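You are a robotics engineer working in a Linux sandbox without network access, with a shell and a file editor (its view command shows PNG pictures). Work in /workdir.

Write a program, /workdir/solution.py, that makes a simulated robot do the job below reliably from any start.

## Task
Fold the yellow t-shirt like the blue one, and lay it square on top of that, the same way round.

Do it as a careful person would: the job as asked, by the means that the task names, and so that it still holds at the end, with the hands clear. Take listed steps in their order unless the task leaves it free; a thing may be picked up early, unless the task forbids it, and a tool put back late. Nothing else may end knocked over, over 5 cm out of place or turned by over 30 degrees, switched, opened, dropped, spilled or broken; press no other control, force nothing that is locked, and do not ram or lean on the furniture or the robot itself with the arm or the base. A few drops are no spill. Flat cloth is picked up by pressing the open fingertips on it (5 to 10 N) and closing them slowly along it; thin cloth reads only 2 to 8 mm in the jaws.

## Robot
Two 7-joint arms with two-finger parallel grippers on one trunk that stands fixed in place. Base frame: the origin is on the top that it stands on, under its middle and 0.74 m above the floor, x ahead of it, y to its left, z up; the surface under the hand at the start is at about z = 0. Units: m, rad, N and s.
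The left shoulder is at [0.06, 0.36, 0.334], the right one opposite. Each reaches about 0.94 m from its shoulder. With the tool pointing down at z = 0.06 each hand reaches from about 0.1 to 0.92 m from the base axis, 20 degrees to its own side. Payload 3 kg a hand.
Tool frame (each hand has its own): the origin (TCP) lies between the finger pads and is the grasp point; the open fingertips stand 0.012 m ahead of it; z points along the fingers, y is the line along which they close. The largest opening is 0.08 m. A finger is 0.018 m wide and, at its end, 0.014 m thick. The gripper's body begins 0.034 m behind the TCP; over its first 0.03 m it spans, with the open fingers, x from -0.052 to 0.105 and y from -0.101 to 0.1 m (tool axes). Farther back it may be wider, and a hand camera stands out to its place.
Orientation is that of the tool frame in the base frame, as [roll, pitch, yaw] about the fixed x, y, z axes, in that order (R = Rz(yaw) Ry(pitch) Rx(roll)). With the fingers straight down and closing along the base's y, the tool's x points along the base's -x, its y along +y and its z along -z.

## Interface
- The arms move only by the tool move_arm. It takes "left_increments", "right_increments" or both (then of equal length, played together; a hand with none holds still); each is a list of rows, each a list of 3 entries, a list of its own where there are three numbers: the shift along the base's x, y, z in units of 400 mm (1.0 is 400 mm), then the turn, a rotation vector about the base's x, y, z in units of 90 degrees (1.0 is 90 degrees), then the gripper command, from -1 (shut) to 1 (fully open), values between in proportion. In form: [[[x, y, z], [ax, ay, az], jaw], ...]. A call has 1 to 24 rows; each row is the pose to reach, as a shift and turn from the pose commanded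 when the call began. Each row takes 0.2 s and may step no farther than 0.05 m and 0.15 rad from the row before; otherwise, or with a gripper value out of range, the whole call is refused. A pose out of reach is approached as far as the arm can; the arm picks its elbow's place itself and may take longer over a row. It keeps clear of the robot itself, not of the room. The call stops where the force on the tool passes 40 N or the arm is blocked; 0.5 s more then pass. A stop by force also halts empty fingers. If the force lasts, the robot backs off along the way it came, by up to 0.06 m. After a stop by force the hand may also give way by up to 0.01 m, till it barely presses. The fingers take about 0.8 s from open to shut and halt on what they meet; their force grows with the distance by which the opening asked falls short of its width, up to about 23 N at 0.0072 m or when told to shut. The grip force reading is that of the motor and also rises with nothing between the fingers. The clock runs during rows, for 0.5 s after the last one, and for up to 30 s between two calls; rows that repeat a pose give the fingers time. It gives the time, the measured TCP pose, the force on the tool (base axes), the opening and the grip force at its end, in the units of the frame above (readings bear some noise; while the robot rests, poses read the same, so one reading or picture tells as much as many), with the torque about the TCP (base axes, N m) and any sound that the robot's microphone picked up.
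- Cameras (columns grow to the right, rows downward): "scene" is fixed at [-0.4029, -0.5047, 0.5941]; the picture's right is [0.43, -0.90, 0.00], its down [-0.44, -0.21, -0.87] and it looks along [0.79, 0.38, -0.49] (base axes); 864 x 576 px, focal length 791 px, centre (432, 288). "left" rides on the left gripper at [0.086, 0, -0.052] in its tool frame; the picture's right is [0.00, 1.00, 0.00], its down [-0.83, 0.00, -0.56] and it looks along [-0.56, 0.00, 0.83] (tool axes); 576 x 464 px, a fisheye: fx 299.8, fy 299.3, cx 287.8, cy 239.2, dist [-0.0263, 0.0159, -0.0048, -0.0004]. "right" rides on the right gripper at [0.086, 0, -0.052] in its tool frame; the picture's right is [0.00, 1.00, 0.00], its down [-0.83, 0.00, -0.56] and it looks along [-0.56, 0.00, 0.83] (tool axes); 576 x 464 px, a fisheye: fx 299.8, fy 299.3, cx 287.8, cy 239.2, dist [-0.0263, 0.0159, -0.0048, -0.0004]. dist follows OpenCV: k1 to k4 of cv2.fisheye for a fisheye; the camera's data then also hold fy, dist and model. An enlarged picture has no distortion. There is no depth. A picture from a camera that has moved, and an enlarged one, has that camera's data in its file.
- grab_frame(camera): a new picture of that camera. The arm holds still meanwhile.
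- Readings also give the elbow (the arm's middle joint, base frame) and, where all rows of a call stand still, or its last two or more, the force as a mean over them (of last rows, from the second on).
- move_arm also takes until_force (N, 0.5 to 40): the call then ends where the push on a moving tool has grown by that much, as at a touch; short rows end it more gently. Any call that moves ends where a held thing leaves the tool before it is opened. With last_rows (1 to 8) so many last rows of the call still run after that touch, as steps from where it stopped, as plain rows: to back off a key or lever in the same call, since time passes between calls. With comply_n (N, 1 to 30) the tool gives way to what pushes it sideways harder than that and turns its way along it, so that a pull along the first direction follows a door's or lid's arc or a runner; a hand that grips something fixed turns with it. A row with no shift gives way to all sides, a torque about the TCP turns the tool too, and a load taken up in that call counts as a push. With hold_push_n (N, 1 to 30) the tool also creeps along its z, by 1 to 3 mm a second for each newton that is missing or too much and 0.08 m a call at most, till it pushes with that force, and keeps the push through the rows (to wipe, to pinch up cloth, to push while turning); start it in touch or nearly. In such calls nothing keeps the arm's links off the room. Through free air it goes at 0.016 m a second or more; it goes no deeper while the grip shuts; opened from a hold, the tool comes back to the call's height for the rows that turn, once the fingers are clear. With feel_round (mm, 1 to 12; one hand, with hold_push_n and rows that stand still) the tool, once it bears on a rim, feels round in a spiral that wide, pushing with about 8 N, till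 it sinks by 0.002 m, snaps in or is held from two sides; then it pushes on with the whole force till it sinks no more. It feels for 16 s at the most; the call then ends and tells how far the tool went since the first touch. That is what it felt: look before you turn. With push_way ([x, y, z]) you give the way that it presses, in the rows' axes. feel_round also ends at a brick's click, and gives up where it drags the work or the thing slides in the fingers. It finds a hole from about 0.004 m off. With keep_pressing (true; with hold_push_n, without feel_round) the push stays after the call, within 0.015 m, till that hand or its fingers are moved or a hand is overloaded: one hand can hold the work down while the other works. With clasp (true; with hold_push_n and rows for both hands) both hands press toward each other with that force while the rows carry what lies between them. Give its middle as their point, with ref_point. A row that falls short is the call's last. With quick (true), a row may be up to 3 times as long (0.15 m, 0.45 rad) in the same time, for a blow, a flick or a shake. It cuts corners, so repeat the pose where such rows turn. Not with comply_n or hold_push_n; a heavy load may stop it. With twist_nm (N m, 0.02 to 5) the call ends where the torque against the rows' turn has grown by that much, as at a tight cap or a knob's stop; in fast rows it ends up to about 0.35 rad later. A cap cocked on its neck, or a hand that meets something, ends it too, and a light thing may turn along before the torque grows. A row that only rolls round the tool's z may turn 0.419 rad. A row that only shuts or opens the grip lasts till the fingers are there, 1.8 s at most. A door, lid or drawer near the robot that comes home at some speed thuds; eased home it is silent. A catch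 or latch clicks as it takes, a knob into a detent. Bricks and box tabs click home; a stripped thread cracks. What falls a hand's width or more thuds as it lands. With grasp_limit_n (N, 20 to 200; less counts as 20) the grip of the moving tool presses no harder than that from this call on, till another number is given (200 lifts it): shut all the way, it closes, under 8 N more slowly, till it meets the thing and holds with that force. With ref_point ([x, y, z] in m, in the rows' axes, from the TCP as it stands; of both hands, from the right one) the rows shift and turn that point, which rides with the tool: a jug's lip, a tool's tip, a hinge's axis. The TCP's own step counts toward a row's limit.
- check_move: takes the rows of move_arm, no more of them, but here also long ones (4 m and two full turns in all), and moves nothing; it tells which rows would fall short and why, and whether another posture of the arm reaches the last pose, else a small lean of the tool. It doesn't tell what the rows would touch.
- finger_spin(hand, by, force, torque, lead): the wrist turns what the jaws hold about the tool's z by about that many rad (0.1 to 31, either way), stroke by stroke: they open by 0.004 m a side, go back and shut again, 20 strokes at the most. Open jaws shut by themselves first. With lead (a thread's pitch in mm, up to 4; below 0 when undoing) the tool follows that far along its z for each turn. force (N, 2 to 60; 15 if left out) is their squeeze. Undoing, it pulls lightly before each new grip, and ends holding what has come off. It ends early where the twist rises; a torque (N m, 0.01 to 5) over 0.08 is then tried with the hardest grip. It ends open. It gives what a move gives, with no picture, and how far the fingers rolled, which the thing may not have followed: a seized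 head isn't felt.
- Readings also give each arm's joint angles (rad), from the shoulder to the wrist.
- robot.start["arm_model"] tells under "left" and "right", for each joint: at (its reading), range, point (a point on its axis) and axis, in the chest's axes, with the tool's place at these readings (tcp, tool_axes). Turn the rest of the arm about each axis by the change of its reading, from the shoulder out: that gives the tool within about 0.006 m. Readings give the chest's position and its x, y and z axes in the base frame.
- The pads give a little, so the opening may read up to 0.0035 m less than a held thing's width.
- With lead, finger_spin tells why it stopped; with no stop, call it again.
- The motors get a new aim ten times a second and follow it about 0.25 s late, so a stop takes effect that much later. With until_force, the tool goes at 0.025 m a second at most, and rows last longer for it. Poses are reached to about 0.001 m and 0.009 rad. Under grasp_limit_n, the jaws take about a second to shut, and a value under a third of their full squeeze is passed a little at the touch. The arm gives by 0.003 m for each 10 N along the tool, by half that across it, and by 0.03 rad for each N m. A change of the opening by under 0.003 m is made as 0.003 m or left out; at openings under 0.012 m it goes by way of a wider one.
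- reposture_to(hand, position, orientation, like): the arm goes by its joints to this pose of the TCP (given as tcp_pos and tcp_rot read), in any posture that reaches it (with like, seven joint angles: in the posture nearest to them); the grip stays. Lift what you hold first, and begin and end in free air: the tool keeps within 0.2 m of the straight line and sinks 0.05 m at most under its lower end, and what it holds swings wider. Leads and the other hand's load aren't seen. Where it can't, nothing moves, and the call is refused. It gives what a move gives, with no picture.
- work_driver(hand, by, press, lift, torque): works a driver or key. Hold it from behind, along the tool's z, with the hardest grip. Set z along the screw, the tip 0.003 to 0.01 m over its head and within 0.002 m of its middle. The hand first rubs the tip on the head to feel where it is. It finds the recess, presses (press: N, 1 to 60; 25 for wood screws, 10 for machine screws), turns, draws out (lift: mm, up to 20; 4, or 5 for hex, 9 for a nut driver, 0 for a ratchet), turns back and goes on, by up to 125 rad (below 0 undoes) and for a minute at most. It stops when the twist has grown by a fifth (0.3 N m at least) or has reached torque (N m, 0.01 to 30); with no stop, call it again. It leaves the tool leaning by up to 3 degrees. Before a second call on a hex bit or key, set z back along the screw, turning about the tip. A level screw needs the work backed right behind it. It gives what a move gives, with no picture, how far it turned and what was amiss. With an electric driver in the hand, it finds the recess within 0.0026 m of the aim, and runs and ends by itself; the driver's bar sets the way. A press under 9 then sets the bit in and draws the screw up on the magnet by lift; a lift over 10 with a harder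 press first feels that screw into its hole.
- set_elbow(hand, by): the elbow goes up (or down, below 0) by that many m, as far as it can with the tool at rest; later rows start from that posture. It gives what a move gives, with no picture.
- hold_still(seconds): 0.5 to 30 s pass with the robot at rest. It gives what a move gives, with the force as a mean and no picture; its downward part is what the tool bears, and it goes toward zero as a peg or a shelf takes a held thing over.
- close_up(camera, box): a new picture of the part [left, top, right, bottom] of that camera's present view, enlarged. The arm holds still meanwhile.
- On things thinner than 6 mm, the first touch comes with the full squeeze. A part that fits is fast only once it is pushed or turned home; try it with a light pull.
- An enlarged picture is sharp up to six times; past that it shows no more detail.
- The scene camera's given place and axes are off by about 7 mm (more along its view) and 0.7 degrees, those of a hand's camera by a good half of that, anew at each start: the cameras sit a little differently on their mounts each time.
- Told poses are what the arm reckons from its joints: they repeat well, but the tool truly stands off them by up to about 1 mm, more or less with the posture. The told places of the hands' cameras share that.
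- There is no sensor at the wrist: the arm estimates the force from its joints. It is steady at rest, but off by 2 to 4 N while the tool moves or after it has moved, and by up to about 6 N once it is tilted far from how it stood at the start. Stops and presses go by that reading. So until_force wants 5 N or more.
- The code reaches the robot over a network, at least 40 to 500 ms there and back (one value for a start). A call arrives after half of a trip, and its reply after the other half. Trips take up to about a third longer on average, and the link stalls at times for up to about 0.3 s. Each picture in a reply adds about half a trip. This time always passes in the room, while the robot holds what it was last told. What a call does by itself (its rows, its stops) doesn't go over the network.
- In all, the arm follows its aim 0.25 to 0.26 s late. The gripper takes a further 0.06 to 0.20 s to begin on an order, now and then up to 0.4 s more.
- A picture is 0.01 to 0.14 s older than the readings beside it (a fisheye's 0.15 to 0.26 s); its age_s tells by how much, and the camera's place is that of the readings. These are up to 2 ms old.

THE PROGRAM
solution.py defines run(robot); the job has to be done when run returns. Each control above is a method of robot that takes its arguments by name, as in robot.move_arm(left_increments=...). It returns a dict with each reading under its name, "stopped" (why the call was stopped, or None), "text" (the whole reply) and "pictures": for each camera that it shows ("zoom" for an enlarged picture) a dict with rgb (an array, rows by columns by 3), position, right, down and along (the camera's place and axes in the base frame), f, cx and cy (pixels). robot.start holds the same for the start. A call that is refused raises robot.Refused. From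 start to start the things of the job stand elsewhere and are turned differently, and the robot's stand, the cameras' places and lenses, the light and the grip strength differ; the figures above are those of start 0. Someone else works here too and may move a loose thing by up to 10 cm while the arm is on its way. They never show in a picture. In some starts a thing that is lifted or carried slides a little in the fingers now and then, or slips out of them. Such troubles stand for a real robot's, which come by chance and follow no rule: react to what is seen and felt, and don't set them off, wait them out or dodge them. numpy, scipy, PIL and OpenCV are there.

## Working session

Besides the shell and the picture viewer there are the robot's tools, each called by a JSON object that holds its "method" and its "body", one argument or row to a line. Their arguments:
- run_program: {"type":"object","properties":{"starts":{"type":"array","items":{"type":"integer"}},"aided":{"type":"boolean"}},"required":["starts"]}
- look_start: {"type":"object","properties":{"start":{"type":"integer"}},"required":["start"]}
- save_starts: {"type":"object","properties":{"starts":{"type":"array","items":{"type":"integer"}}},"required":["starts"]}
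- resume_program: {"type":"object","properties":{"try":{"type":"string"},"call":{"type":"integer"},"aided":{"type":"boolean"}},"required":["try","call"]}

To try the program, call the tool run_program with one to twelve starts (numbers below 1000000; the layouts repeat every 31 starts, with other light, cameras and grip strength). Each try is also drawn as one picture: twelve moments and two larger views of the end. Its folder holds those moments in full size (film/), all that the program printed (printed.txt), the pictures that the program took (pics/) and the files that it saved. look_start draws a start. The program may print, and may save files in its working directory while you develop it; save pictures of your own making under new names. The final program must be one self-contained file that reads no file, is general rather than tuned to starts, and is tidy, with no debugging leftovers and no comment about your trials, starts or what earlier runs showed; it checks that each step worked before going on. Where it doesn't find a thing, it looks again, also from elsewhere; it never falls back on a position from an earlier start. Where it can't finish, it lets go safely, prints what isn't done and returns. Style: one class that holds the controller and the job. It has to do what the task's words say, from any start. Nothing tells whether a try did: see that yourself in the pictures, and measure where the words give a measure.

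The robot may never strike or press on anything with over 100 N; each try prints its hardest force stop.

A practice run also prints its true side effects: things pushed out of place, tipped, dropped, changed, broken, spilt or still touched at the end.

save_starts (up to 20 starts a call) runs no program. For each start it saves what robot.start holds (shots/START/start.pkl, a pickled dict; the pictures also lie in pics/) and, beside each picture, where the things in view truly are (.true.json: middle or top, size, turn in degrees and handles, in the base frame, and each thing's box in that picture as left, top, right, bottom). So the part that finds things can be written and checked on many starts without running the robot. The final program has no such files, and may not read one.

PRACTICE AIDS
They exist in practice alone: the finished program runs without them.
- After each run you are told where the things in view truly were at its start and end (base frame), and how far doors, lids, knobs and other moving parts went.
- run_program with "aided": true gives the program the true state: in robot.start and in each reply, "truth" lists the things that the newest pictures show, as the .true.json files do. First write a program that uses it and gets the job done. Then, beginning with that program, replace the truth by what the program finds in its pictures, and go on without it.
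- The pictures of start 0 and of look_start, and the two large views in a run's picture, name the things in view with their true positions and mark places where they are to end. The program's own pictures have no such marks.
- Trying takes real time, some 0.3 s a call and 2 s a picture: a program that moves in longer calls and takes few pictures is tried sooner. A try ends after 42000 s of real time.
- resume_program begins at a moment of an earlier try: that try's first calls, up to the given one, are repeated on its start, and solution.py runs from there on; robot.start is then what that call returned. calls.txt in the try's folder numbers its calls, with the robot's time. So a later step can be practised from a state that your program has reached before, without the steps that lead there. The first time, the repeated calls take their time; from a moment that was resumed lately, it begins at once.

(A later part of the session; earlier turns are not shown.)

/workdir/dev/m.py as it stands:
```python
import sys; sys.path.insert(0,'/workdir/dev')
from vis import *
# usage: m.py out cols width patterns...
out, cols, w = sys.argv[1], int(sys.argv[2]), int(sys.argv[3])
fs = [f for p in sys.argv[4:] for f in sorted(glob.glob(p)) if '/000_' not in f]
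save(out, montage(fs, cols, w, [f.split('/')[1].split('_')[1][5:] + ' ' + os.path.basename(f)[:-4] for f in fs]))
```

```bash
cd /workdir; cat > dev/lg.sh <<'EOF'
#!/bin/sh
# lg.sh RUN START... : short log
r=$1; shift
for s in "$@"; do echo "=== $s"; grep -v " plan \| press \|faults\|pinched\|hanging\|<left>\|<right>\|folded .* t-shirt" /workdir/runs/${r}_start$s/log.txt | sed 's/ l:\[.*q=\[[^]]*\]//' | cut -c1-${W:-200} | grep -v "^ *[0-9.]* *[0-9]* \(tip\|grips\|fold\|state\)$"; done
EOF
chmod +x dev/lg.sh; dev/lg.sh 021 17 8 0
```

```text
=== 17
   3.1     4 survey table=[ 0.51  -0.73   0.662] walls=[-0.215  1.    -0.75   0.682] pile=[ 0.316  0.308 -2.952  0.203  0.168] shirt=[ 0.284 -0.096]
  11.8    10 short ['left hand out of reach, approached as far as the arm can: row 12 (row 12: the arm would meet the other arm; short by 0.016 m and 0.017 rad)']
  11.8    10 state TROUBLE shake_out a hand fell short of its way
  15.6    14 survey table=[ 0.51  -0.73   0.662] walls=[-0.215  1.    -0.75   0.682] pile=[ 0.316  0.308 -2.952  0.203  0.168] shirt=[ 0.284 -0.096]
  39.7   175 state length=0.38
  66.5   487 state length=0.47
  92.5   706 STOP stopped in row 3 (right hand): the force on the tool changed by as much as was asked; the commanded pose now lies on the row's line, as far 
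  92.5   706 state span=0.439
  97.1   749 state length=0.47
 123.3   943 STOP stopped in row 3 (left hand): the force on the tool changed by as much as was asked; the commanded pose now lies on the row's line, as far a
 123.3   943 state span=0.443
 127.4   989 state length=0.5
 149.1  1212 STOP stopped in row 3 (right hand): the force on the tool changed by as much as was asked; the commanded pose now lies on the row's line, as far 
 149.1  1212 state span=0.44
 154.0  1272 state length=0.486
 179.8  1557 STOP stopped in row 4 (right hand): the force on the tool changed by as much as was asked; the commanded pose now lies on the row's line, as far 
 179.8  1557 state span=0.455
 185.1  1609 state length=0.5
 210.0  1860 STOP stopped in row 6 (left hand): the force on the tool changed by as much as was asked; the commanded pose now lies on the row's line, as far a
 210.0  1860 state span=0.509
 226.5  2005 survey table=[ 0.51  -0.728  0.662] walls=[-0.215  1.    -0.748  0.682] pile=[ 0.316  0.308 -2.95   0.203  0.168] shirt=[ 0.324 -0.308]
 229.8  2009 slanting shape=[ 0.373  0.171  0.051 -0.243 -0.896  0.622] error=0.007
 229.8  2009 state TROUBLE open_out the shirt does not lie spread between its corners
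 233.4  2013 survey table=[ 0.51  -0.728  0.662] walls=[-0.215  1.    -0.748  0.682] pile=[ 0.316  0.308 -2.947  0.203  0.168] shirt=[ 0.324 -0.308]
 259.4  2170 state length=0.32
 270.8  2291 STOP stopped in row 6 (right hand): the force on the tool changed by as much as was asked; the commanded pose now lies on the row's line, as far 
 286.5  2446 state length=0.444
 313.6  2632 STOP stopped in row 3 (left hand): the force on the tool changed by as much as was asked; the commanded pose now lies on the row's line, as far a
 313.6  2632 state span=0.448
 319.1  2679 state length=0.486
 350.9  2887 STOP stopped in row 7 (left hand): the force on the tool changed by as much as was asked; the commanded pose now lies on the row's line, as far a
 350.9  2887 state span=0.512
 368.0  2989 survey table=[ 0.51  -0.73   0.662] walls=[-0.215  1.    -0.75   0.682] pile=[ 0.316  0.308 -2.95   0.203  0.168] shirt=[ 0.335 -0.31 ]
 371.6  2992 slanting shape=[ 0.373  0.174  0.051 -0.228  0.161  1.183] error=0.004
 400.3  3102 STOP stopped in row 5 (left hand): the force on the tool changed by as much as was asked; the commanded pose now lies on the row's line, as far a
 400.3  3102 state span=0.41
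 416.2  3170 lie shape=[0.095 0.147 0.151 0.079 0.368 0.42  0.162 0.329] error=0.01 front=0.927
 433.7  3212 STOP stopped in row 2 (right hand): the force on the tool passed its limit at 64 N (the readings are from after the stop); the commanded pose is 
 437.5  3236 STOP stopped in row 2 (right hand): the force on the tool passed its limit at 59 N (the readings are from after the stop); the commanded pose is 
 449.5  3305 STOP stopped in row 4 (left hand): the force on the tool changed by as much as was asked; the commanded pose now lies on the row's line, as far a
 449.5  3305 state span=0.401
 465.0  3365 lie shape=[0.093 0.096 0.156 0.162 0.424 0.435 0.049 0.357] error=0.002 front=0.258
 502.9  3514 lie shape=[ 0.082  0.087  0.161  0.143  0.427  0.427 -0.03   0.53 ] error=0.002 front=0.731
 541.6  3659 lie shape=[0.087 0.09  0.156 0.153 0.418 0.432 0.046 0.453] error=0.002 front=0.284
 567.3  3733 strip box=[ 0.34  -0.362  1.642  0.416  0.172] over=0.026
 590.5  3806 strip box=[ 0.338 -0.36   1.666  0.416  0.171] over=0.006
 590.5  3806 half hem=[ 0.355 -0.564] length=0.418
 615.8  3896 state TROUBLE fold_in_half a pinch came up empty
 632.8  3952 strip box=[ 0.338 -0.367  1.672  0.401  0.174] over=0.007
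 632.8  3952 half hem=[ 0.356 -0.564] length=0.405
 660.4  4039 state TROUBLE fold_in_half a pinch came up empty
 674.2  4086 strip box=[ 0.339 -0.372  1.67   0.391  0.174] over=0.009
 674.2  4086 half hem=[ 0.356 -0.564] length=0.4
 698.9  4173 state TROUBLE fold_in_half a pinch came up empty
 708.1  4235 enough
=== 8
   3.2     4 survey table=[ 0.51  -0.832  0.578] walls=[-0.215  1.    -0.852  0.598] pile=[ 0.261  0.115 -2.915  0.201  0.169] shirt=[ 0.23  -0.124]
  22.6   122 state length=0.378
  40.6   350 state length=0.5
  65.9   578 STOP stopped in row 6 (left hand): the force on the tool changed by as much as was asked; the commanded pose now lies on the row's line, as far a
  65.9   578 state span=0.505
  79.6   663 survey table=[ 0.512 -0.83   0.574] walls=[-0.213  1.    -0.85   0.594] pile=[ 0.262  0.114 -2.916  0.2    0.169] shirt=[ 0.348 -0.321]
  79.6   665 slanting shape=[ 0.438  0.152  0.116 -0.252 -0.075  1.243] error=0.006
  96.4   698 STOP stopped in row 1 (right hand): the force on the tool passed its limit at 54 N (the readings are from after the stop); the commanded pose is 
  98.0   710 STOP stopped in row 1 (right hand): the force on the tool passed its limit at 40 N (the readings are from after the stop); the commanded pose is 
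 113.1   808 state length=0.5
 141.2  1020 STOP stopped in row 8 (left hand): the force on the tool changed by as much as was asked; the commanded pose now lies on the row's line, as far a
 141.2  1020 state span=0.545
 160.9  1152 survey table=[ 0.512 -0.832  0.574] walls=[-0.213  1.    -0.852  0.594] pile=[ 0.263  0.113 -2.914  0.2    0.169] shirt=[ 0.337 -0.292]
 165.0  1157 slanting shape=[ 0.437  0.126  0.07  -0.238 -0.153  1.116] error=0.007
 180.6  1211 STOP stopped in row 1 (right hand): the force on the tool passed its limit at 80 N (the readings are from after the stop); the commanded pose is 
 188.7  1296 STOP stopped in row 4 (left hand): the force on the tool changed by as much as was asked; the commanded pose now lies on the row's line, as far a
 188.7  1296 state span=0.409
 200.8  1379 lie shape=[0.1   0.1   0.157 0.116 0.401 0.398 0.108 0.297] error=0.008 front=0.859
 222.8  1506 STOP stopped in row 5 (left hand): the force on the tool changed by as much as was asked; the commanded pose now lies on the row's line, as far a
 222.8  1506 state span=0.411
 234.5  1591 lie shape=[0.089 0.081 0.159 0.156 0.433 0.434 0.085 0.452] error=0.002 front=0.187
 265.9  1753 strip box=[ 0.33  -0.364  1.657  0.423  0.169] over=0.019
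 287.3  1854 strip box=[ 0.321 -0.364  1.736  0.421  0.163] over=0.008
 287.3  1854 half hem=[ 0.351 -0.57 ] length=0.424
 316.9  1985 hem end=-0.033 sides=[-0.066  0.1  ] width=0.161
 319.6  2010 STOP stopped in row 11 (left hand): the arm was blocked (arm near the other arm); the commanded pose is now the measured one
 319.6  2010 state TROUBLE fold_in_half stopped in row 11 (left hand): the arm was blocked (arm near the other arm); the commanded pose is now the measured one
 336.4  2047 strip box=[ 0.273 -0.152  1.704  0.207  0.183] over=0.009
 336.4  2047 state TROUBLE fold_in_half the shirt's sides are not folded in neatly
 336.4  2047 enough
=== 0
   4.2     5 survey table=[ 0.652 -0.928  0.476] walls=[-0.2    0.652 -0.948  0.496] pile=[ 0.222 -0.6    0.08   0.209  0.171] shirt=[ 0.244 -0.143]
  37.9   249 state length=0.324
  64.8   552 state length=0.5
  91.7   761 STOP stopped in row 6 (right hand): the force on the tool changed by as much as was asked; the commanded pose now lies on the row's line, as far 
  91.7   761 state span=0.502
 105.4   836 survey table=[ 0.652 -0.928  0.476] walls=[-0.2    0.652 -0.948  0.496] pile=[ 0.222 -0.601  0.074  0.209  0.171] shirt=[ 0.36  -0.227]
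 108.2   840 slanting shape=[ 0.357  0.224  0.093 -0.246 -0.646  1.049] error=0.009
 108.2   840 state TROUBLE open_out the shirt does not lie spread between its corners
 111.2   844 survey table=[ 0.652 -0.928  0.476] walls=[-0.2    0.652 -0.948  0.496] pile=[ 0.221 -0.6    0.076  0.209  0.171] shirt=[ 0.36  -0.227]
 140.4   998 state length=0.49
 162.1  1215 state length=0.5
 185.7  1426 STOP stopped in row 8 (right hand): the force on the tool changed by as much as was asked; the commanded pose now lies on the row's line, as far 
 185.7  1426 state span=0.536
 203.1  1563 survey table=[ 0.652 -0.93   0.476] walls=[-0.2    0.652 -0.95   0.496] pile=[ 0.221 -0.601  0.074  0.209  0.171] shirt=[ 0.389 -0.202]
 206.1  1567 slanting shape=[ 0.421  0.243  0.096 -0.213 -0.185  1.221] error=0.008
 222.7  1628 STOP stopped in row 2 (right hand): the force on the tool passed its limit at 48 N (the readings are from after the stop); the commanded pose is 
 225.5  1654 STOP stopped in row 2 (right hand): the force on the tool passed its limit at 54 N (the readings are from after the stop); the commanded pose is 
 227.0  1666 STOP stopped in row 2 (right hand): the force on the tool passed its limit at 58 N (the readings are from after the stop); the commanded pose is 
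 229.7  1688 STOP stopped in row 2 (right hand): the force on the tool passed its limit at 43 N (the readings are from after the stop); the commanded pose is 
 240.4  1799 STOP stopped in row 4 (left hand): the force on the tool changed by as much as was asked; the commanded pose now lies on the row's line, as far a
 240.4  1799 state span=0.393
 253.8  1882 lie shape=[ 0.095  0.03   0.124  0.114  0.423  0.381  0.073 -0.113] error=0.007 front=0.761
 274.8  2007 STOP stopped in row 3 (left hand): the force on the tool changed by as much as was asked; the commanded pose now lies on the row's line, as far a
 274.8  2007 state span=0.365
 287.8  2116 lie shape=[ 0.075  0.011  0.144  0.102  0.385  0.409 -1.294  0.304] error=0.005 front=0.24
 299.1  2138 STOP stopped in row 6 (right hand): the force on the tool changed by as much as was asked; the commanded pose now lies on the row's line, as far 
 318.4  2337 state span=0.481
 318.4  2337 state TROUBLE fold_side the cloth did not come taut
 335.8  2440 lie shape=[ 0.035  0.105  0.106  0.096  0.098  0.225 -0.887  0.201] error=0.006 front=0.385
 346.8  2477 STOP stopped in row 6 (left hand): the force on the tool changed by as much as was asked; the commanded pose now lies on the row's line, as far a
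 363.4  2663 STOP stopped in row 3 (left hand): the force on the tool changed by as much as was asked; the commanded pose now lies on the row's line, as far a
 363.4  2663 state span=0.157
 376.6  2753 lie shape=[ 0.093  0.075  0.129 -0.032  0.253  0.248 -0.155  0.56 ] error=0.007 front=0.362
 403.8  2928 STOP stopped in row 8 (left hand): the force on the tool changed by as much as was asked; the commanded pose now lies on the row's line, as far a
 403.8  2928 state span=0.377
 419.2  3014 lie shape=[ 0.043  0.02   0.115  0.056  0.316  0.387 -0.378  0.969] error=0.006 front=0.326
 444.3  3148 STOP stopped in row 5 (left hand): the force on the tool changed by as much as was asked; the commanded pose now lies on the row's line, as far a
 444.3  3148 state span=0.37
 457.3  3221 lie shape=[ 0.033  0.02   0.108  0.113  0.387  0.354 -0.305  0.81 ] error=0.012 front=0.234
 468.5  3246 STOP stopped in row 6 (right hand): the force on the tool changed by as much as was asked; the commanded pose now lies on the row's line, as far 
 485.5  3383 STOP stopped in row 5 (left hand): the force on the tool passed its limit at 45 N (the readings are from after the stop); the commanded pose is n
 497.2  3469 state span=0.456
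 497.2  3469 state TROUBLE fold_side the cloth did not come taut
 509.5  3525 lie shape=[ 0.08   0.107  0.116  0.116  0.132  0.192 -0.33   0.362] error=0.008 front=0.365
 537.1  3665 STOP stopped in row 4 (left hand): the force on the tool changed by as much as was asked; the commanded pose now lies on the row's line, as far a
 537.1  3665 state span=0.169
 550.7  3731 lie shape=[ 0.119  0.129  0.077 -0.006  0.23   0.299 -0.314 -0.346] error=0.007 front=0.266
 582.1  3923 state span=0.398
 582.1  3923 state TROUBLE fold_side the cloth did not come taut
 588.3  3960 enough
```

```bash
cd /workdir && dev/lg.sh 021 28 14 26
```

```text
=== 28
   2.9     4 survey table=[ 0.656 -0.914  0.48 ] walls=[-0.2    0.656 -0.934  0.5  ] pile=[ 0.283 -0.539 -0.232  0.203  0.168] shirt=[ 0.191 -0.143]
  33.0   163 state length=0.39
  53.2   368 state length=0.394
  77.8   660 state length=0.418
 101.2   893 state length=0.484
 128.3  1209 STOP stopped in row 4 (left hand): the force on the tool changed by as much as was asked; the commanded pose now lies on the row's line, as far a
 128.3  1209 state span=0.461
 133.2  1263 state length=0.5
 160.2  1474 STOP stopped in row 2 (left hand): the force on the tool changed by as much as was asked; the commanded pose now lies on the row's line, as far a
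 160.2  1474 state span=0.423
 165.5  1521 state length=0.5
 192.9  1762 STOP stopped in row 6 (left hand): the held thing left the tool; the commanded pose is now the measured one
 192.9  1762 state span=0.518
 192.9  1762 state TROUBLE shake_out the cloth did not come taut
 207.1  1852 survey table=[ 0.658 -0.914  0.478] walls=[-0.2    0.658 -0.934  0.498] pile=[ 0.283 -0.539 -0.23   0.203  0.168] shirt=[ 0.385 -0.028]
 229.6  2001 state length=0.298
 256.5  2326 state length=0.5
 282.3  2527 STOP stopped in row 6 (right hand): the force on the tool changed by as much as was asked; the commanded pose now lies on the row's line, as far 
 282.3  2527 state span=0.507
 295.0  2600 survey table=[ 0.656 -0.914  0.478] walls=[-0.2    0.656 -0.934  0.498] pile=[ 0.283 -0.539 -0.23   0.204  0.168] shirt=[ 0.374 -0.174]
 298.1  2603 slanting shape=[ 0.201  0.246  0.088 -0.234  0.     1.63 ] error=0.005
 317.4  2671 STOP stopped in row 2 (right hand): the force on the tool passed its limit at 52 N (the readings are from after the stop); the commanded pose is 
 332.8  2813 STOP stopped in row 3 (left hand): the force on the tool changed by as much as was asked; the commanded pose now lies on the row's line, as far a
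 332.8  2813 state span=0.233
 347.4  2906 lie shape=[ 0.117  0.038  0.114  0.174  0.303  0.3   -0.064 -0.929] error=0.011 front=0.208
 377.2  3068 STOP stopped in row 6 (left hand): the force on the tool changed by as much as was asked; the commanded pose now lies on the row's line, as far a
 377.2  3068 state span=0.335
 395.1  3174 lie shape=[ 0.119  0.01   0.14   0.119  0.376  0.371 -0.463  0.858] error=0.006 front=0.183
 420.1  3273 STOP stopped in row 6 (left hand): the force on the tool changed by as much as was asked; the commanded pose now lies on the row's line, as far a
 420.1  3273 state span=0.418
 433.7  3341 lie shape=[ 0.03  -0.007  0.132  0.105  0.432  0.394 -0.634  0.98 ] error=0.006 front=0.34
 473.8  3547 lie shape=[ 0.074 -0.029  0.101  0.111  0.395  0.387 -0.489  0.501] error=0.004 front=0.156
 513.1  3754 lie shape=[ 0.071 -0.074  0.121  0.197  0.403  0.339 -0.121  1.011] error=0.004 front=0.496
 542.1  3886 STOP stopped in row 6 (left hand): the force on the tool changed by as much as was asked; the commanded pose now lies on the row's line, as far a
 542.1  3886 state span=0.388
 558.0  3962 lie shape=[0.092 0.074 0.095 0.036 0.418 0.408 0.093 0.058] error=0.006 front=0.617
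 593.1  4151 state TROUBLE fold_side the shirt does not come to lie flat
 593.1  4151 enough
=== 14
   3.2     4 survey table=[ 0.662 -0.622  0.782] walls=[-0.2    0.662 -0.642  0.802] pile=[ 0.279 -0.24   0.163  0.205  0.17 ] shirt=[0.18  0.103]
  30.9   144 state length=0.42
  55.4   402 state length=0.478
  74.9   561 STOP stopped in row 4 (right hand): the force on the tool changed by as much as was asked; the commanded pose now lies on the row's line, as far 
  74.9   561 state span=0.461
  78.7   593 state length=0.5
 108.2   853 STOP stopped in row 5 (right hand): the force on the tool changed by as much as was asked; the commanded pose now lies on the row's line, as far 
 108.2   853 state span=0.474
 123.3   956 survey table=[ 0.662 -0.622  0.78 ] walls=[-0.2    0.662 -0.642  0.8  ] pile=[ 0.279 -0.239  0.164  0.205  0.17 ] shirt=[0.343 0.339]
 123.3   959 slanting shape=[ 0.415  0.165  0.082 -0.229  0.509  0.463] error=0.007
 123.3   959 state TROUBLE open_out the shirt does not lie spread between its corners
 123.3   961 survey table=[ 0.662 -0.62   0.782] walls=[-0.2    0.662 -0.64   0.802] pile=[ 0.279 -0.239  0.16   0.205  0.17 ] shirt=[0.345 0.339]
 144.8  1085 state length=0.486
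 164.3  1325 state length=0.466
 186.6  1596 STOP stopped in row 2 (right hand): the force on the tool changed by as much as was asked; the commanded pose now lies on the row's line, as far 
 186.6  1596 state span=0.421
 190.3  1636 state length=0.496
 214.5  1913 STOP stopped in row 4 (right hand): the force on the tool changed by as much as was asked; the commanded pose now lies on the row's line, as far 
 214.5  1913 state span=0.458
 218.2  1951 state length=0.5
 239.5  2129 STOP stopped in row 5 (right hand): the force on the tool changed by as much as was asked; the commanded pose now lies on the row's line, as far 
 239.5  2129 state span=0.48
 256.2  2257 survey table=[ 0.662 -0.62   0.78 ] walls=[-0.2    0.662 -0.64   0.8  ] pile=[ 0.279 -0.239  0.162  0.205  0.17 ] shirt=[0.302 0.353]
 256.2  2259 slanting shape=[ 0.383  0.15   0.057 -0.239 -0.958  0.275] error=0.008
 256.2  2259 state TROUBLE open_out the shirt does not lie spread between its corners
 256.2  2259 enough
=== 26
  10.2     8 survey table=[ 0.656 -0.714  0.676] walls=[-0.2    0.656 -0.734  0.696] pile=[ 0.315 -0.33   0.308  0.205  0.169] shirt=[0.205 0.041]
  37.4   156 state length=0.348
  57.6   422 state length=0.5
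  78.9   615 STOP stopped in row 6 (left hand): the force on the tool changed by as much as was asked; the commanded pose now lies on the row's line, as far a
  78.9   615 state span=0.497
  93.4   772 survey table=[ 0.66  -0.712  0.676] walls=[-0.2    0.66  -0.732  0.696] pile=[ 0.315 -0.33   0.31   0.204  0.169] shirt=[0.363 0.338]
  93.4   775 slanting shape=[ 0.31   0.206  0.245 -0.253  0.611  0.412] error=0.012
  93.4   775 state TROUBLE open_out the shirt does not lie spread between its corners
  93.4   777 survey table=[ 0.66  -0.712  0.676] walls=[-0.2    0.66  -0.732  0.696] pile=[ 0.315 -0.33   0.309  0.204  0.169] shirt=[0.364 0.338]
 130.3   989 state length=0.5
 150.0  1194 state length=0.5
 176.5  1424 STOP stopped in row 8 (right hand): the force on the tool changed by as much as was asked; the commanded pose now lies on the row's line, as far 
 176.5  1424 state span=0.553
 190.0  1523 survey table=[ 0.66  -0.712  0.674] walls=[-0.2    0.66  -0.732  0.694] pile=[ 0.315 -0.33   0.311  0.204  0.169] shirt=[0.345 0.305]
 193.2  1527 slanting shape=[ 0.4    0.182  0.101 -0.24   0.126  1.127] error=0.006
 221.4  1683 STOP stopped in row 5 (right hand): the force on the tool changed by as much as was asked; the commanded pose now lies on the row's line, as far 
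 221.4  1683 state span=0.41
 235.4  1779 lie shape=[0.034 0.111 0.079 0.022 0.411 0.417 0.148 1.019] error=0.008 front=0.178
 263.0  1966 STOP stopped in row 5 (right hand): the force on the tool changed by as much as was asked; the commanded pose now lies on the row's line, as far 
 263.0  1966 state span=0.411
 277.1  2036 lie shape=[ 0.054  0.04   0.105  0.143  0.403  0.411 -0.318  0.706] error=0.005 front=0.352
 308.9  2244 lie shape=[ 0.069  0.014  0.17   0.116  0.394  0.393 -0.199 -0.259] error=0.005 front=0.304
 337.4  2423 lie shape=[ 0.026  0.05   0.105  0.127  0.409  0.373 -0.299  0.761] error=0.004 front=0.63
 360.4  2528 STOP stopped in row 7 (right hand): the force on the tool changed by as much as was asked; the commanded pose now lies on the row's line, as far 
 360.4  2528 state span=0.429
 372.5  2595 lie shape=[ 0.053 -0.02   0.124  0.123  0.412  0.376 -0.447  0.312] error=0.006 front=0.389
 399.1  2839 STOP stopped in row 5 (right hand): the force on the tool changed by as much as was asked; the commanded pose now lies on the row's line, as far 
 399.1  2839 state span=0.4
 412.4  2920 lie shape=[ 0.033  0.077  0.093  0.097  0.41   0.392 -0.712  0.818] error=0.004 front=0.307
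 436.1  3039 state TROUBLE fold_side the shirt does not come to lie flat
 436.1  3039 enough
```

```bash
cd /workdir && python dev/m.py tmp/m1.png 5 380 'runs/021_start*/v*slanting.png' && python dev/m.py tmp/m2.png 6 320 'runs/021_start0/v*lie.png' 'runs/021_start28/v*lie.png' 'runs/021_start26/v*lie.png' && python dev/m.py tmp/m3.png 5 380 'runs/021_start17/v*lie.png' 'runs/021_start17/v*strip.png' 'runs/021_start17/v*half.png' 'runs/021_start8/v*lie.png' 'runs/021_start8/v*strip.png' 'runs/021_start8/v*h[ae]*.png'; ls runs/021_start8
```

```text
calls.txt
film
film.png
log.txt
pics
printed.txt
solution.py
v01_tip.png
v02_tip.png
v03_slanting.png
v04_tip.png
v05_slanting.png
v06_lie.png
v07_grips.png
v08_lie.png
v09_fold.png
v10_strip.png
v11_strip.png
v12_half.png
v13_hem.png
v14_strip.png
```

View /workdir/tmp/m1.png

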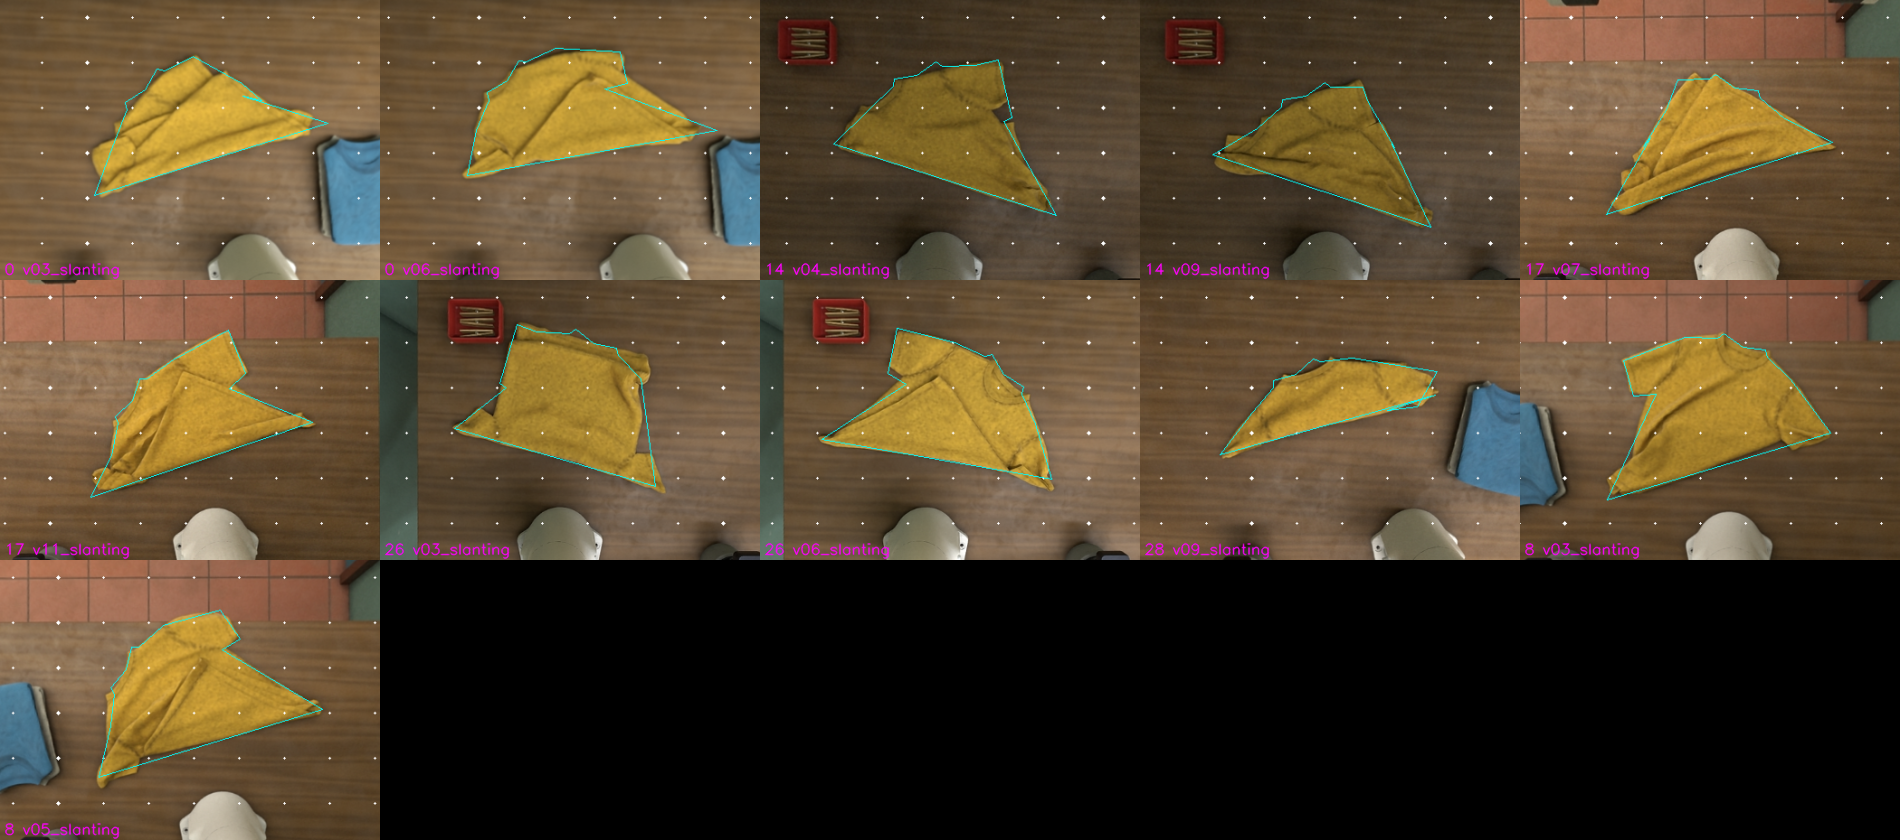

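View /workdir/tmp/m2.png

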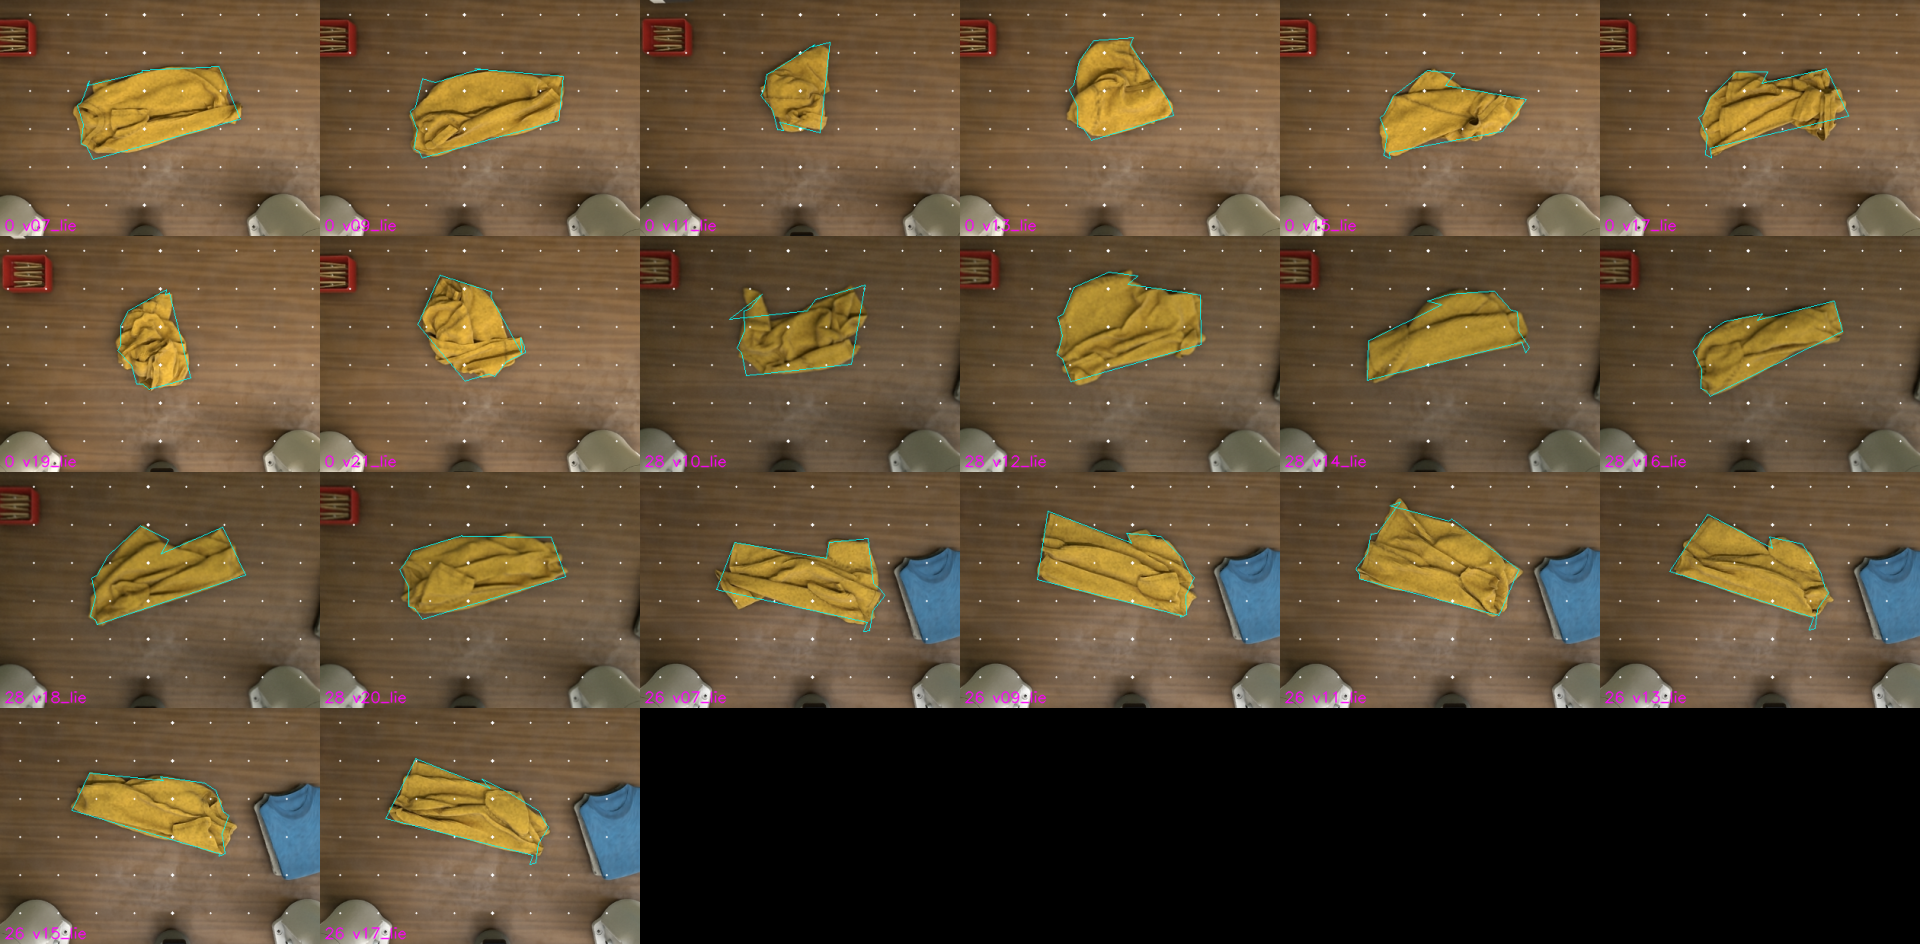

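View /workdir/tmp/m3.png

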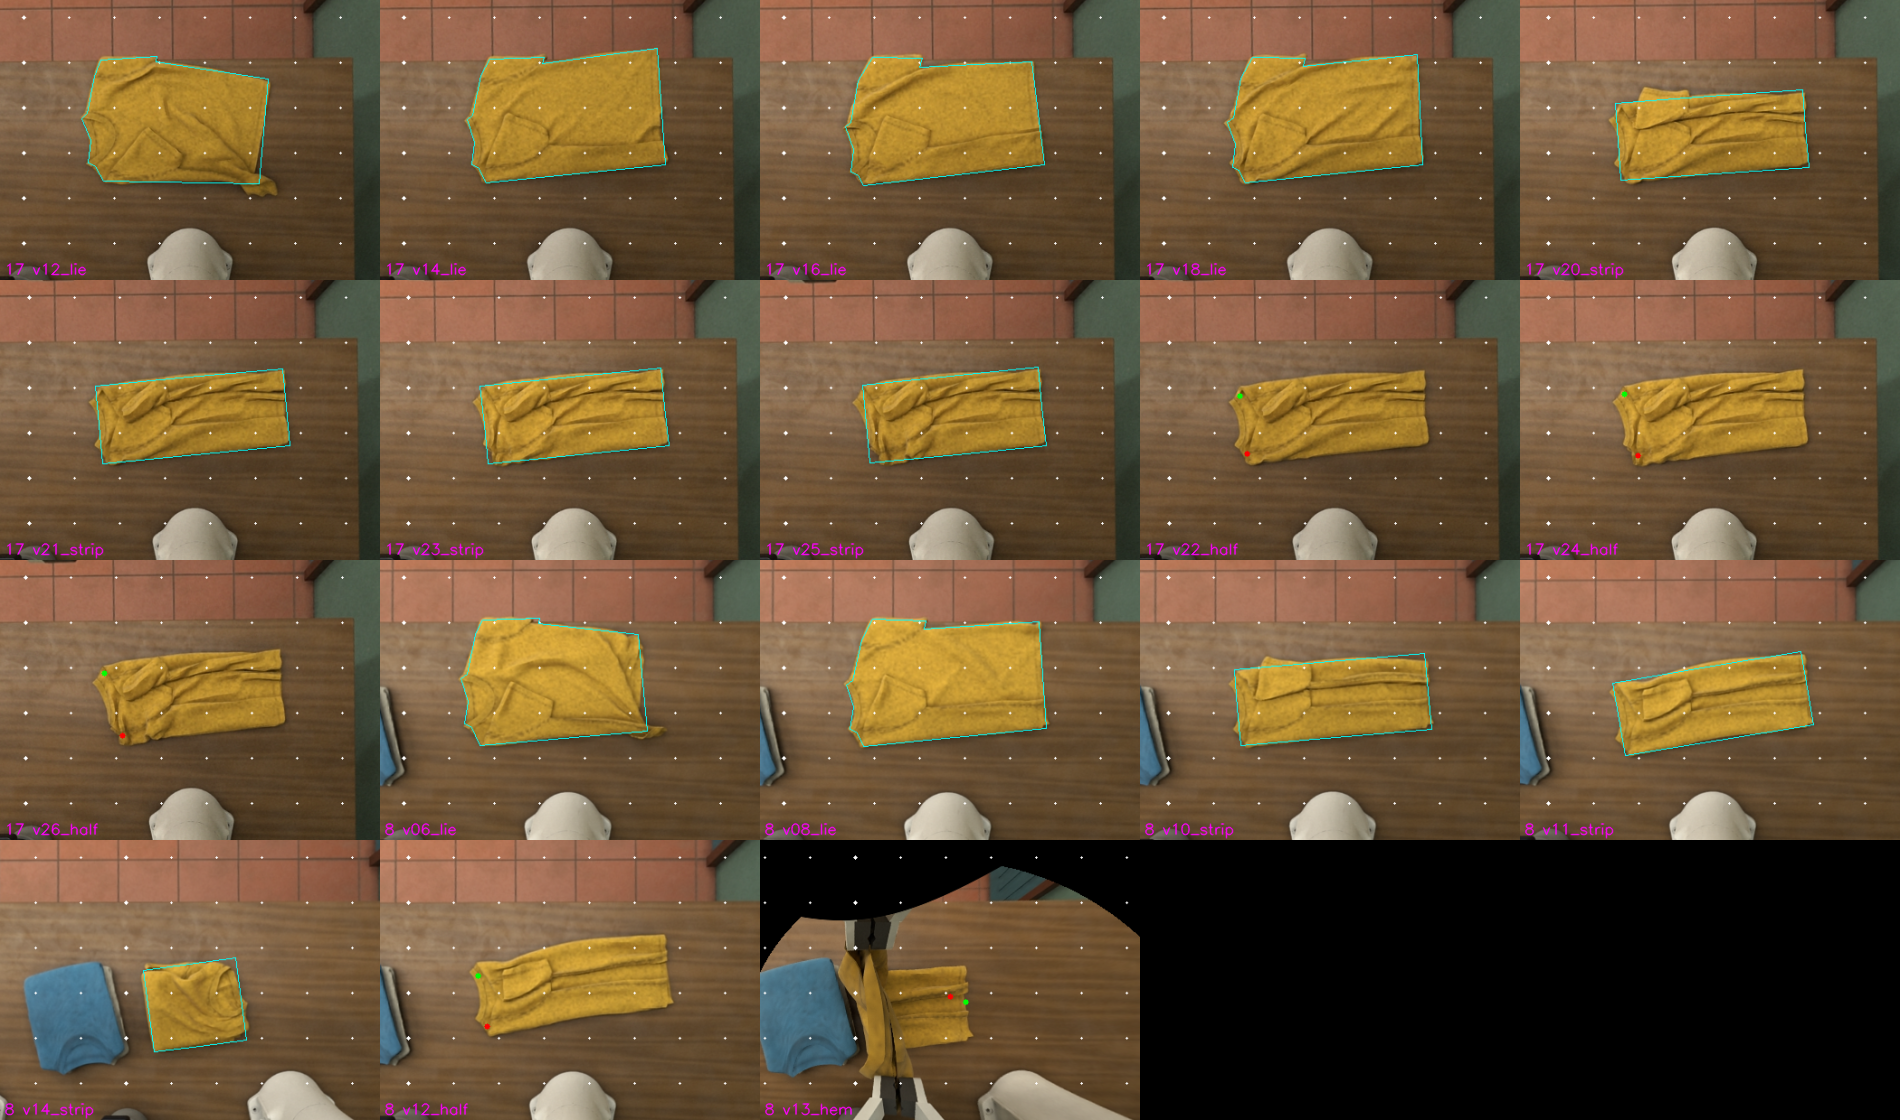

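```bash
cd /workdir && for s in 8 17 0 28; do echo == $s; grep -B4 -A4 "passed its limit" runs/021_start$s/log.txt | grep -v "<left>\|<right>" | cut -c1-330; done
```

```text
== 8
  79.6   665 slanting shape=[ 0.438  0.152  0.116 -0.252 -0.075  1.243] error=0.006
  79.6   665 plan cost=0.285 worst=0.001
  94.7   685 press z=[14.6] push=[1.3]
  95.8   693 press z=[14.8] push=[0.7]
  96.4   698 STOP stopped in row 1 (right hand): the force on the tool passed its limit at 54 N (the readings are from after the stop); the commanded pose is 
  96.4   698 press z=[14.2] push=[2.4]
  97.4   705 press z=[13.6] push=[17.8]
  98.0   710 STOP stopped in row 1 (right hand): the force on the tool passed its limit at 40 N (the readings are from after the stop); the commanded pose is 
  98.0   710 press z=[14.] push=[5.5]
 105.8   756 pinched l:[ 0.38   0.34   0.52  -0.     0.352 -0.006] F[-0.5, -0.2, 1.1] w=0.08 q=[0.1, -0.5, -0.0, 2.0, 0.0, 1.9, 0.1] r:[ 0.196 -0.106  0.014  4.632 -0.154  0.004] F[0.0, -0.9, 4.2] w=0.0044 q=[1.2, 0.3, -0.1, 2.9, -0.3, 0.1, -3.3]
 105.8   757 plan cost=0.126 worst=0.002
--
 165.0  1159 plan cost=0.217 worst=0.001
 177.7  1183 press z=[15.  13.3] push=[1.7 1. ]
 178.7  1192 press z=[14.9 12.3] push=[5.1 1.8]
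 179.7  1202 press z=[14.9 12.3] push=[5.1 8.7]
 180.6  1211 STOP stopped in row 1 (right hand): the force on the tool passed its limit at 80 N (the readings are from after the stop); the commanded pose is 
 181.8  1223 pinched l:[ 0.47  -0.226  0.015 -2.053 -0.001 -0.002] F[0.5, 0.0, 4.1] w=0.0036 q=[1.0, 1.0, 0.0, 1.4, 0.0, 0.7, -1.1] r:[ 0.311 -0.568  0.013 -1.521 -0.003 -0.002] F[-0.8, 0.7, 0.2] w=0.0034 q=[-0.7, 0.3, -0.0, 2.9, 0.0, -0.1, 0.8]
 188.7  1296 STOP stopped in row 4 (left hand): the force on the tool changed by as much as was asked; the commanded pose now lies on the row's line, as far a
 188.7  1296 state l:[ 0.595 -0.103  0.41  -1.522 -0.049  0.039] F[0.7, -2.0, 0.8] w=0.0036 q=[0.8, 0.5, -0.1, 1.2, 0.1, 1.4, -0.8] r:[ 0.635 -0.51   0.409 -0.988 -0.005  0.004] F[0.0, 3.2, -0.9] w=0.0034 q=[-0.3, 0.1, 0.1, 1.7, -0.0, 1.3, 0.7] span=0.409
 188.7  1296 plan cost=0.068 worst=0.0
== 17
 416.2  3172 plan cost=0.203 worst=0.0
 429.8  3186 press z=[15.5 15. ] push=[3.9 3.8]
 431.0  3195 press z=[15.4 14.9] push=[5.3 4.4]
 432.3  3203 press z=[15.4 15.1] push=[5.  2.7]
 433.7  3212 STOP stopped in row 2 (right hand): the force on the tool passed its limit at 64 N (the readings are from after the stop); the commanded pose is 
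 433.7  3212 press z=[15.9 15. ] push=[1.9 2.2]
 435.0  3219 press z=[15.4 15.1] push=[4.6 4.8]
 436.2  3227 press z=[15.5 16. ] push=[4.5 2.4]
 437.5  3236 STOP stopped in row 2 (right hand): the force on the tool passed its limit at 59 N (the readings are from after the stop); the commanded pose is 
 437.5  3236 press z=[15.4 15.6] push=[2.9 3.1]
 438.8  3244 press z=[15.1 14.6] push=[4.8 9.6]
 442.5  3267 pinched l:[ 0.434 -0.168  0.015 -1.426 -0.003 -0.   ] F[0.1, 0.4, 4.4] w=0.0034 q=[1.1, 0.8, -0.1, 1.8, 0.2, 0.6, -0.6] r:[ 0.409 -0.521  0.015 -1.655 -0.002  0.007] F[-0.8, 1.1, 7.2] w=0.0036 q=[-0.4, 0.4, -0.0, 2.7, 0.1, 0.1, 1.2]
 449.5  3305 STOP stopped in row 4 (left hand): the force on the tool changed by as much as was asked; the commanded pose now lies on the row's line, as far a
== 0
 206.1  1567 slanting shape=[ 0.421  0.243  0.096 -0.213 -0.185  1.221] error=0.008
 206.1  1569 plan cost=0.238 worst=0.001
 220.3  1602 press z=[15.2 13.9] push=[ 5.7 -0.2]
 221.4  1614 press z=[15.3 13.9] push=[5.3 0.5]
 222.7  1628 STOP stopped in row 2 (right hand): the force on the tool passed its limit at 48 N (the readings are from after the stop); the commanded pose is 
 222.7  1628 press z=[15.7 13.4] push=[2.3 1.8]
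 224.4  1644 press z=[15.2 13.9] push=[4.5 1.6]
 225.5  1654 STOP stopped in row 2 (right hand): the force on the tool passed its limit at 54 N (the readings are from after the stop); the commanded pose is 
 225.5  1654 press z=[15.7 13.9] push=[2.1 0.5]
 227.0  1666 STOP stopped in row 2 (right hand): the force on the tool passed its limit at 58 N (the readings are from after the stop); the commanded pose is 
 227.0  1666 press z=[15.8 14.5] push=[3.1 2.2]
 228.7  1679 press z=[15.5 13.2] push=[3.4 4.3]
 229.7  1688 STOP stopped in row 2 (right hand): the force on the tool passed its limit at 43 N (the readings are from after the stop); the commanded pose is 
 229.7  1688 press z=[15.7 13. ] push=[3.2 3.6]
 233.0  1721 pinched l:[ 0.505 -0.161  0.016 -2.339 -0.005 -0.001] F[1.6, -0.6, 3.9] w=0.0034 q=[0.7, 0.9, 0.2, 1.6, -0.2, 0.7, -1.4] r:[ 0.356 -0.472  0.013 -1.501 -0.004  0.018] F[0.3, -0.5, 11.5] w=0.003 q=[-0.4, 0.3, -0.0, 2.9, -0.1, -0.1, 1.2]
 240.4  1799 STOP stopped in row 4 (left hand): the force on the tool changed by as much as was asked; the commanded pose now lies on the row's line, as far a
 240.4  1799 state l:[ 0.425  0.198  0.409 -1.594  0.002 -0.   ] F[2.1, -4.8, 0.8] w=0.0034 q=[0.4, -0.5, -0.0, 2.4, -0.0, 1.3, -1.2] r:[ 0.541 -0.178  0.409 -0.76   0.    -0.007] F[-1.1, 4.3, -0.1] w=0.003 q=[0.0, -0.2, 0.3, 2.0, 0.0, 1.3, 1.1] span=0.393
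--
 475.0  3300 press z=[13.4 22.7] push=[4.6 5.4]
 476.1  3309 press z=[13.2 22.7] push=[11.6  4.8]
 477.3  3318 press z=[13.3 22.7] push=[8.1 4.8]
 478.4  3327 press z=[13.4 22.2] push=[5.5 8. ]
 485.5  3383 STOP stopped in row 5 (left hand): the force on the tool passed its limit at 45 N (the readings are from after the stop); the commanded pose is n
 486.4  3391 pinched l:[ 0.38   0.076  0.014 -1.383 -0.002 -0.004] F[-1.2, 0.1, 2.6] w=0.0027 q=[0.7, 0.4, 0.0, 2.6, -0.1, 0.1, -0.6] r:[ 0.401 -0.22   0.022  1.995 -0.007  0.001] F[-0.3, -0.3, 3.4] w=0.0072 q=[0.4, 0.3, 0.0, 2.8, 0.0, 0.1, -1.6]
 497.2  3469 state l:[ 0.409  0.28   0.409 -1.151  0.     0.002] F[-0.2, -2.2, 1.1] w=0.0027 q=[0.4, -0.7, -0.2, 2.5, -0.1, 1.3, -0.8] r:[ 0.541 -0.157  0.409  2.239  0.003 -0.006] F[-0.8, 2.5, 0.0] w=0.0042 q=[0.4, -0.1, 0.0, 2.0, 0.0, 1.2, -1.8] span=0.456
 497.2  3469 state TROUBLE fold_side the cloth did not come taut l:[ 0.409  0.28   0.409 -1.151  0.     0.002] F[-0.2, -2.2, 1.1] w=0.0027 q=[0.4, -0.7, -0.2, 2.5, -0.1, 1.3, -0.8] r:[ 0.541 -0.157  0.409  2.239  0.003 -0.006] F[-0.8, 2.5, 0.0] w=0.0042 q=[0.4, -0.1, 0.0, 2.0, 0.0, 1.2, -1.8]
 498.5  3478 plan cost=0.048 worst=0.0
== 28
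 312.4  2630 press z=[17.9 14.8] push=[8.1 4. ]
 313.6  2639 press z=[17.9 14.6] push=[8.3 4.7]
 314.8  2648 press z=[17.9 14.6] push=[8.2 4.3]
 316.0  2659 press z=[17.9 14.8] push=[8.1 2.8]
 317.4  2671 STOP stopped in row 2 (right hand): the force on the tool passed its limit at 52 N (the readings are from after the stop); the commanded pose is 
 317.4  2671 press z=[18.7 14.5] push=[4.3 2.5]
 318.5  2680 press z=[18.  14.4] push=[7. 5.]
 326.4  2762 pinched l:[ 0.452 -0.203  0.018 -2.638 -0.002 -0.006] F[-0.6, -1.6, 4.0] w=0.0039 q=[0.8, 0.9, 0.2, 1.6, -0.3, 0.7, -1.5] r:[ 0.396 -0.397  0.015  1.437  0.016 -0.014] F[2.2, 0.5, 6.1] w=0.0082 q=[-0.0, 0.3, -0.0, 2.9, 0.1, -0.0, -1.6]
 332.8  2813 STOP stopped in row 3 (left hand): the force on the tool changed by as much as was asked; the commanded pose now lies on the row's line, as far a
```

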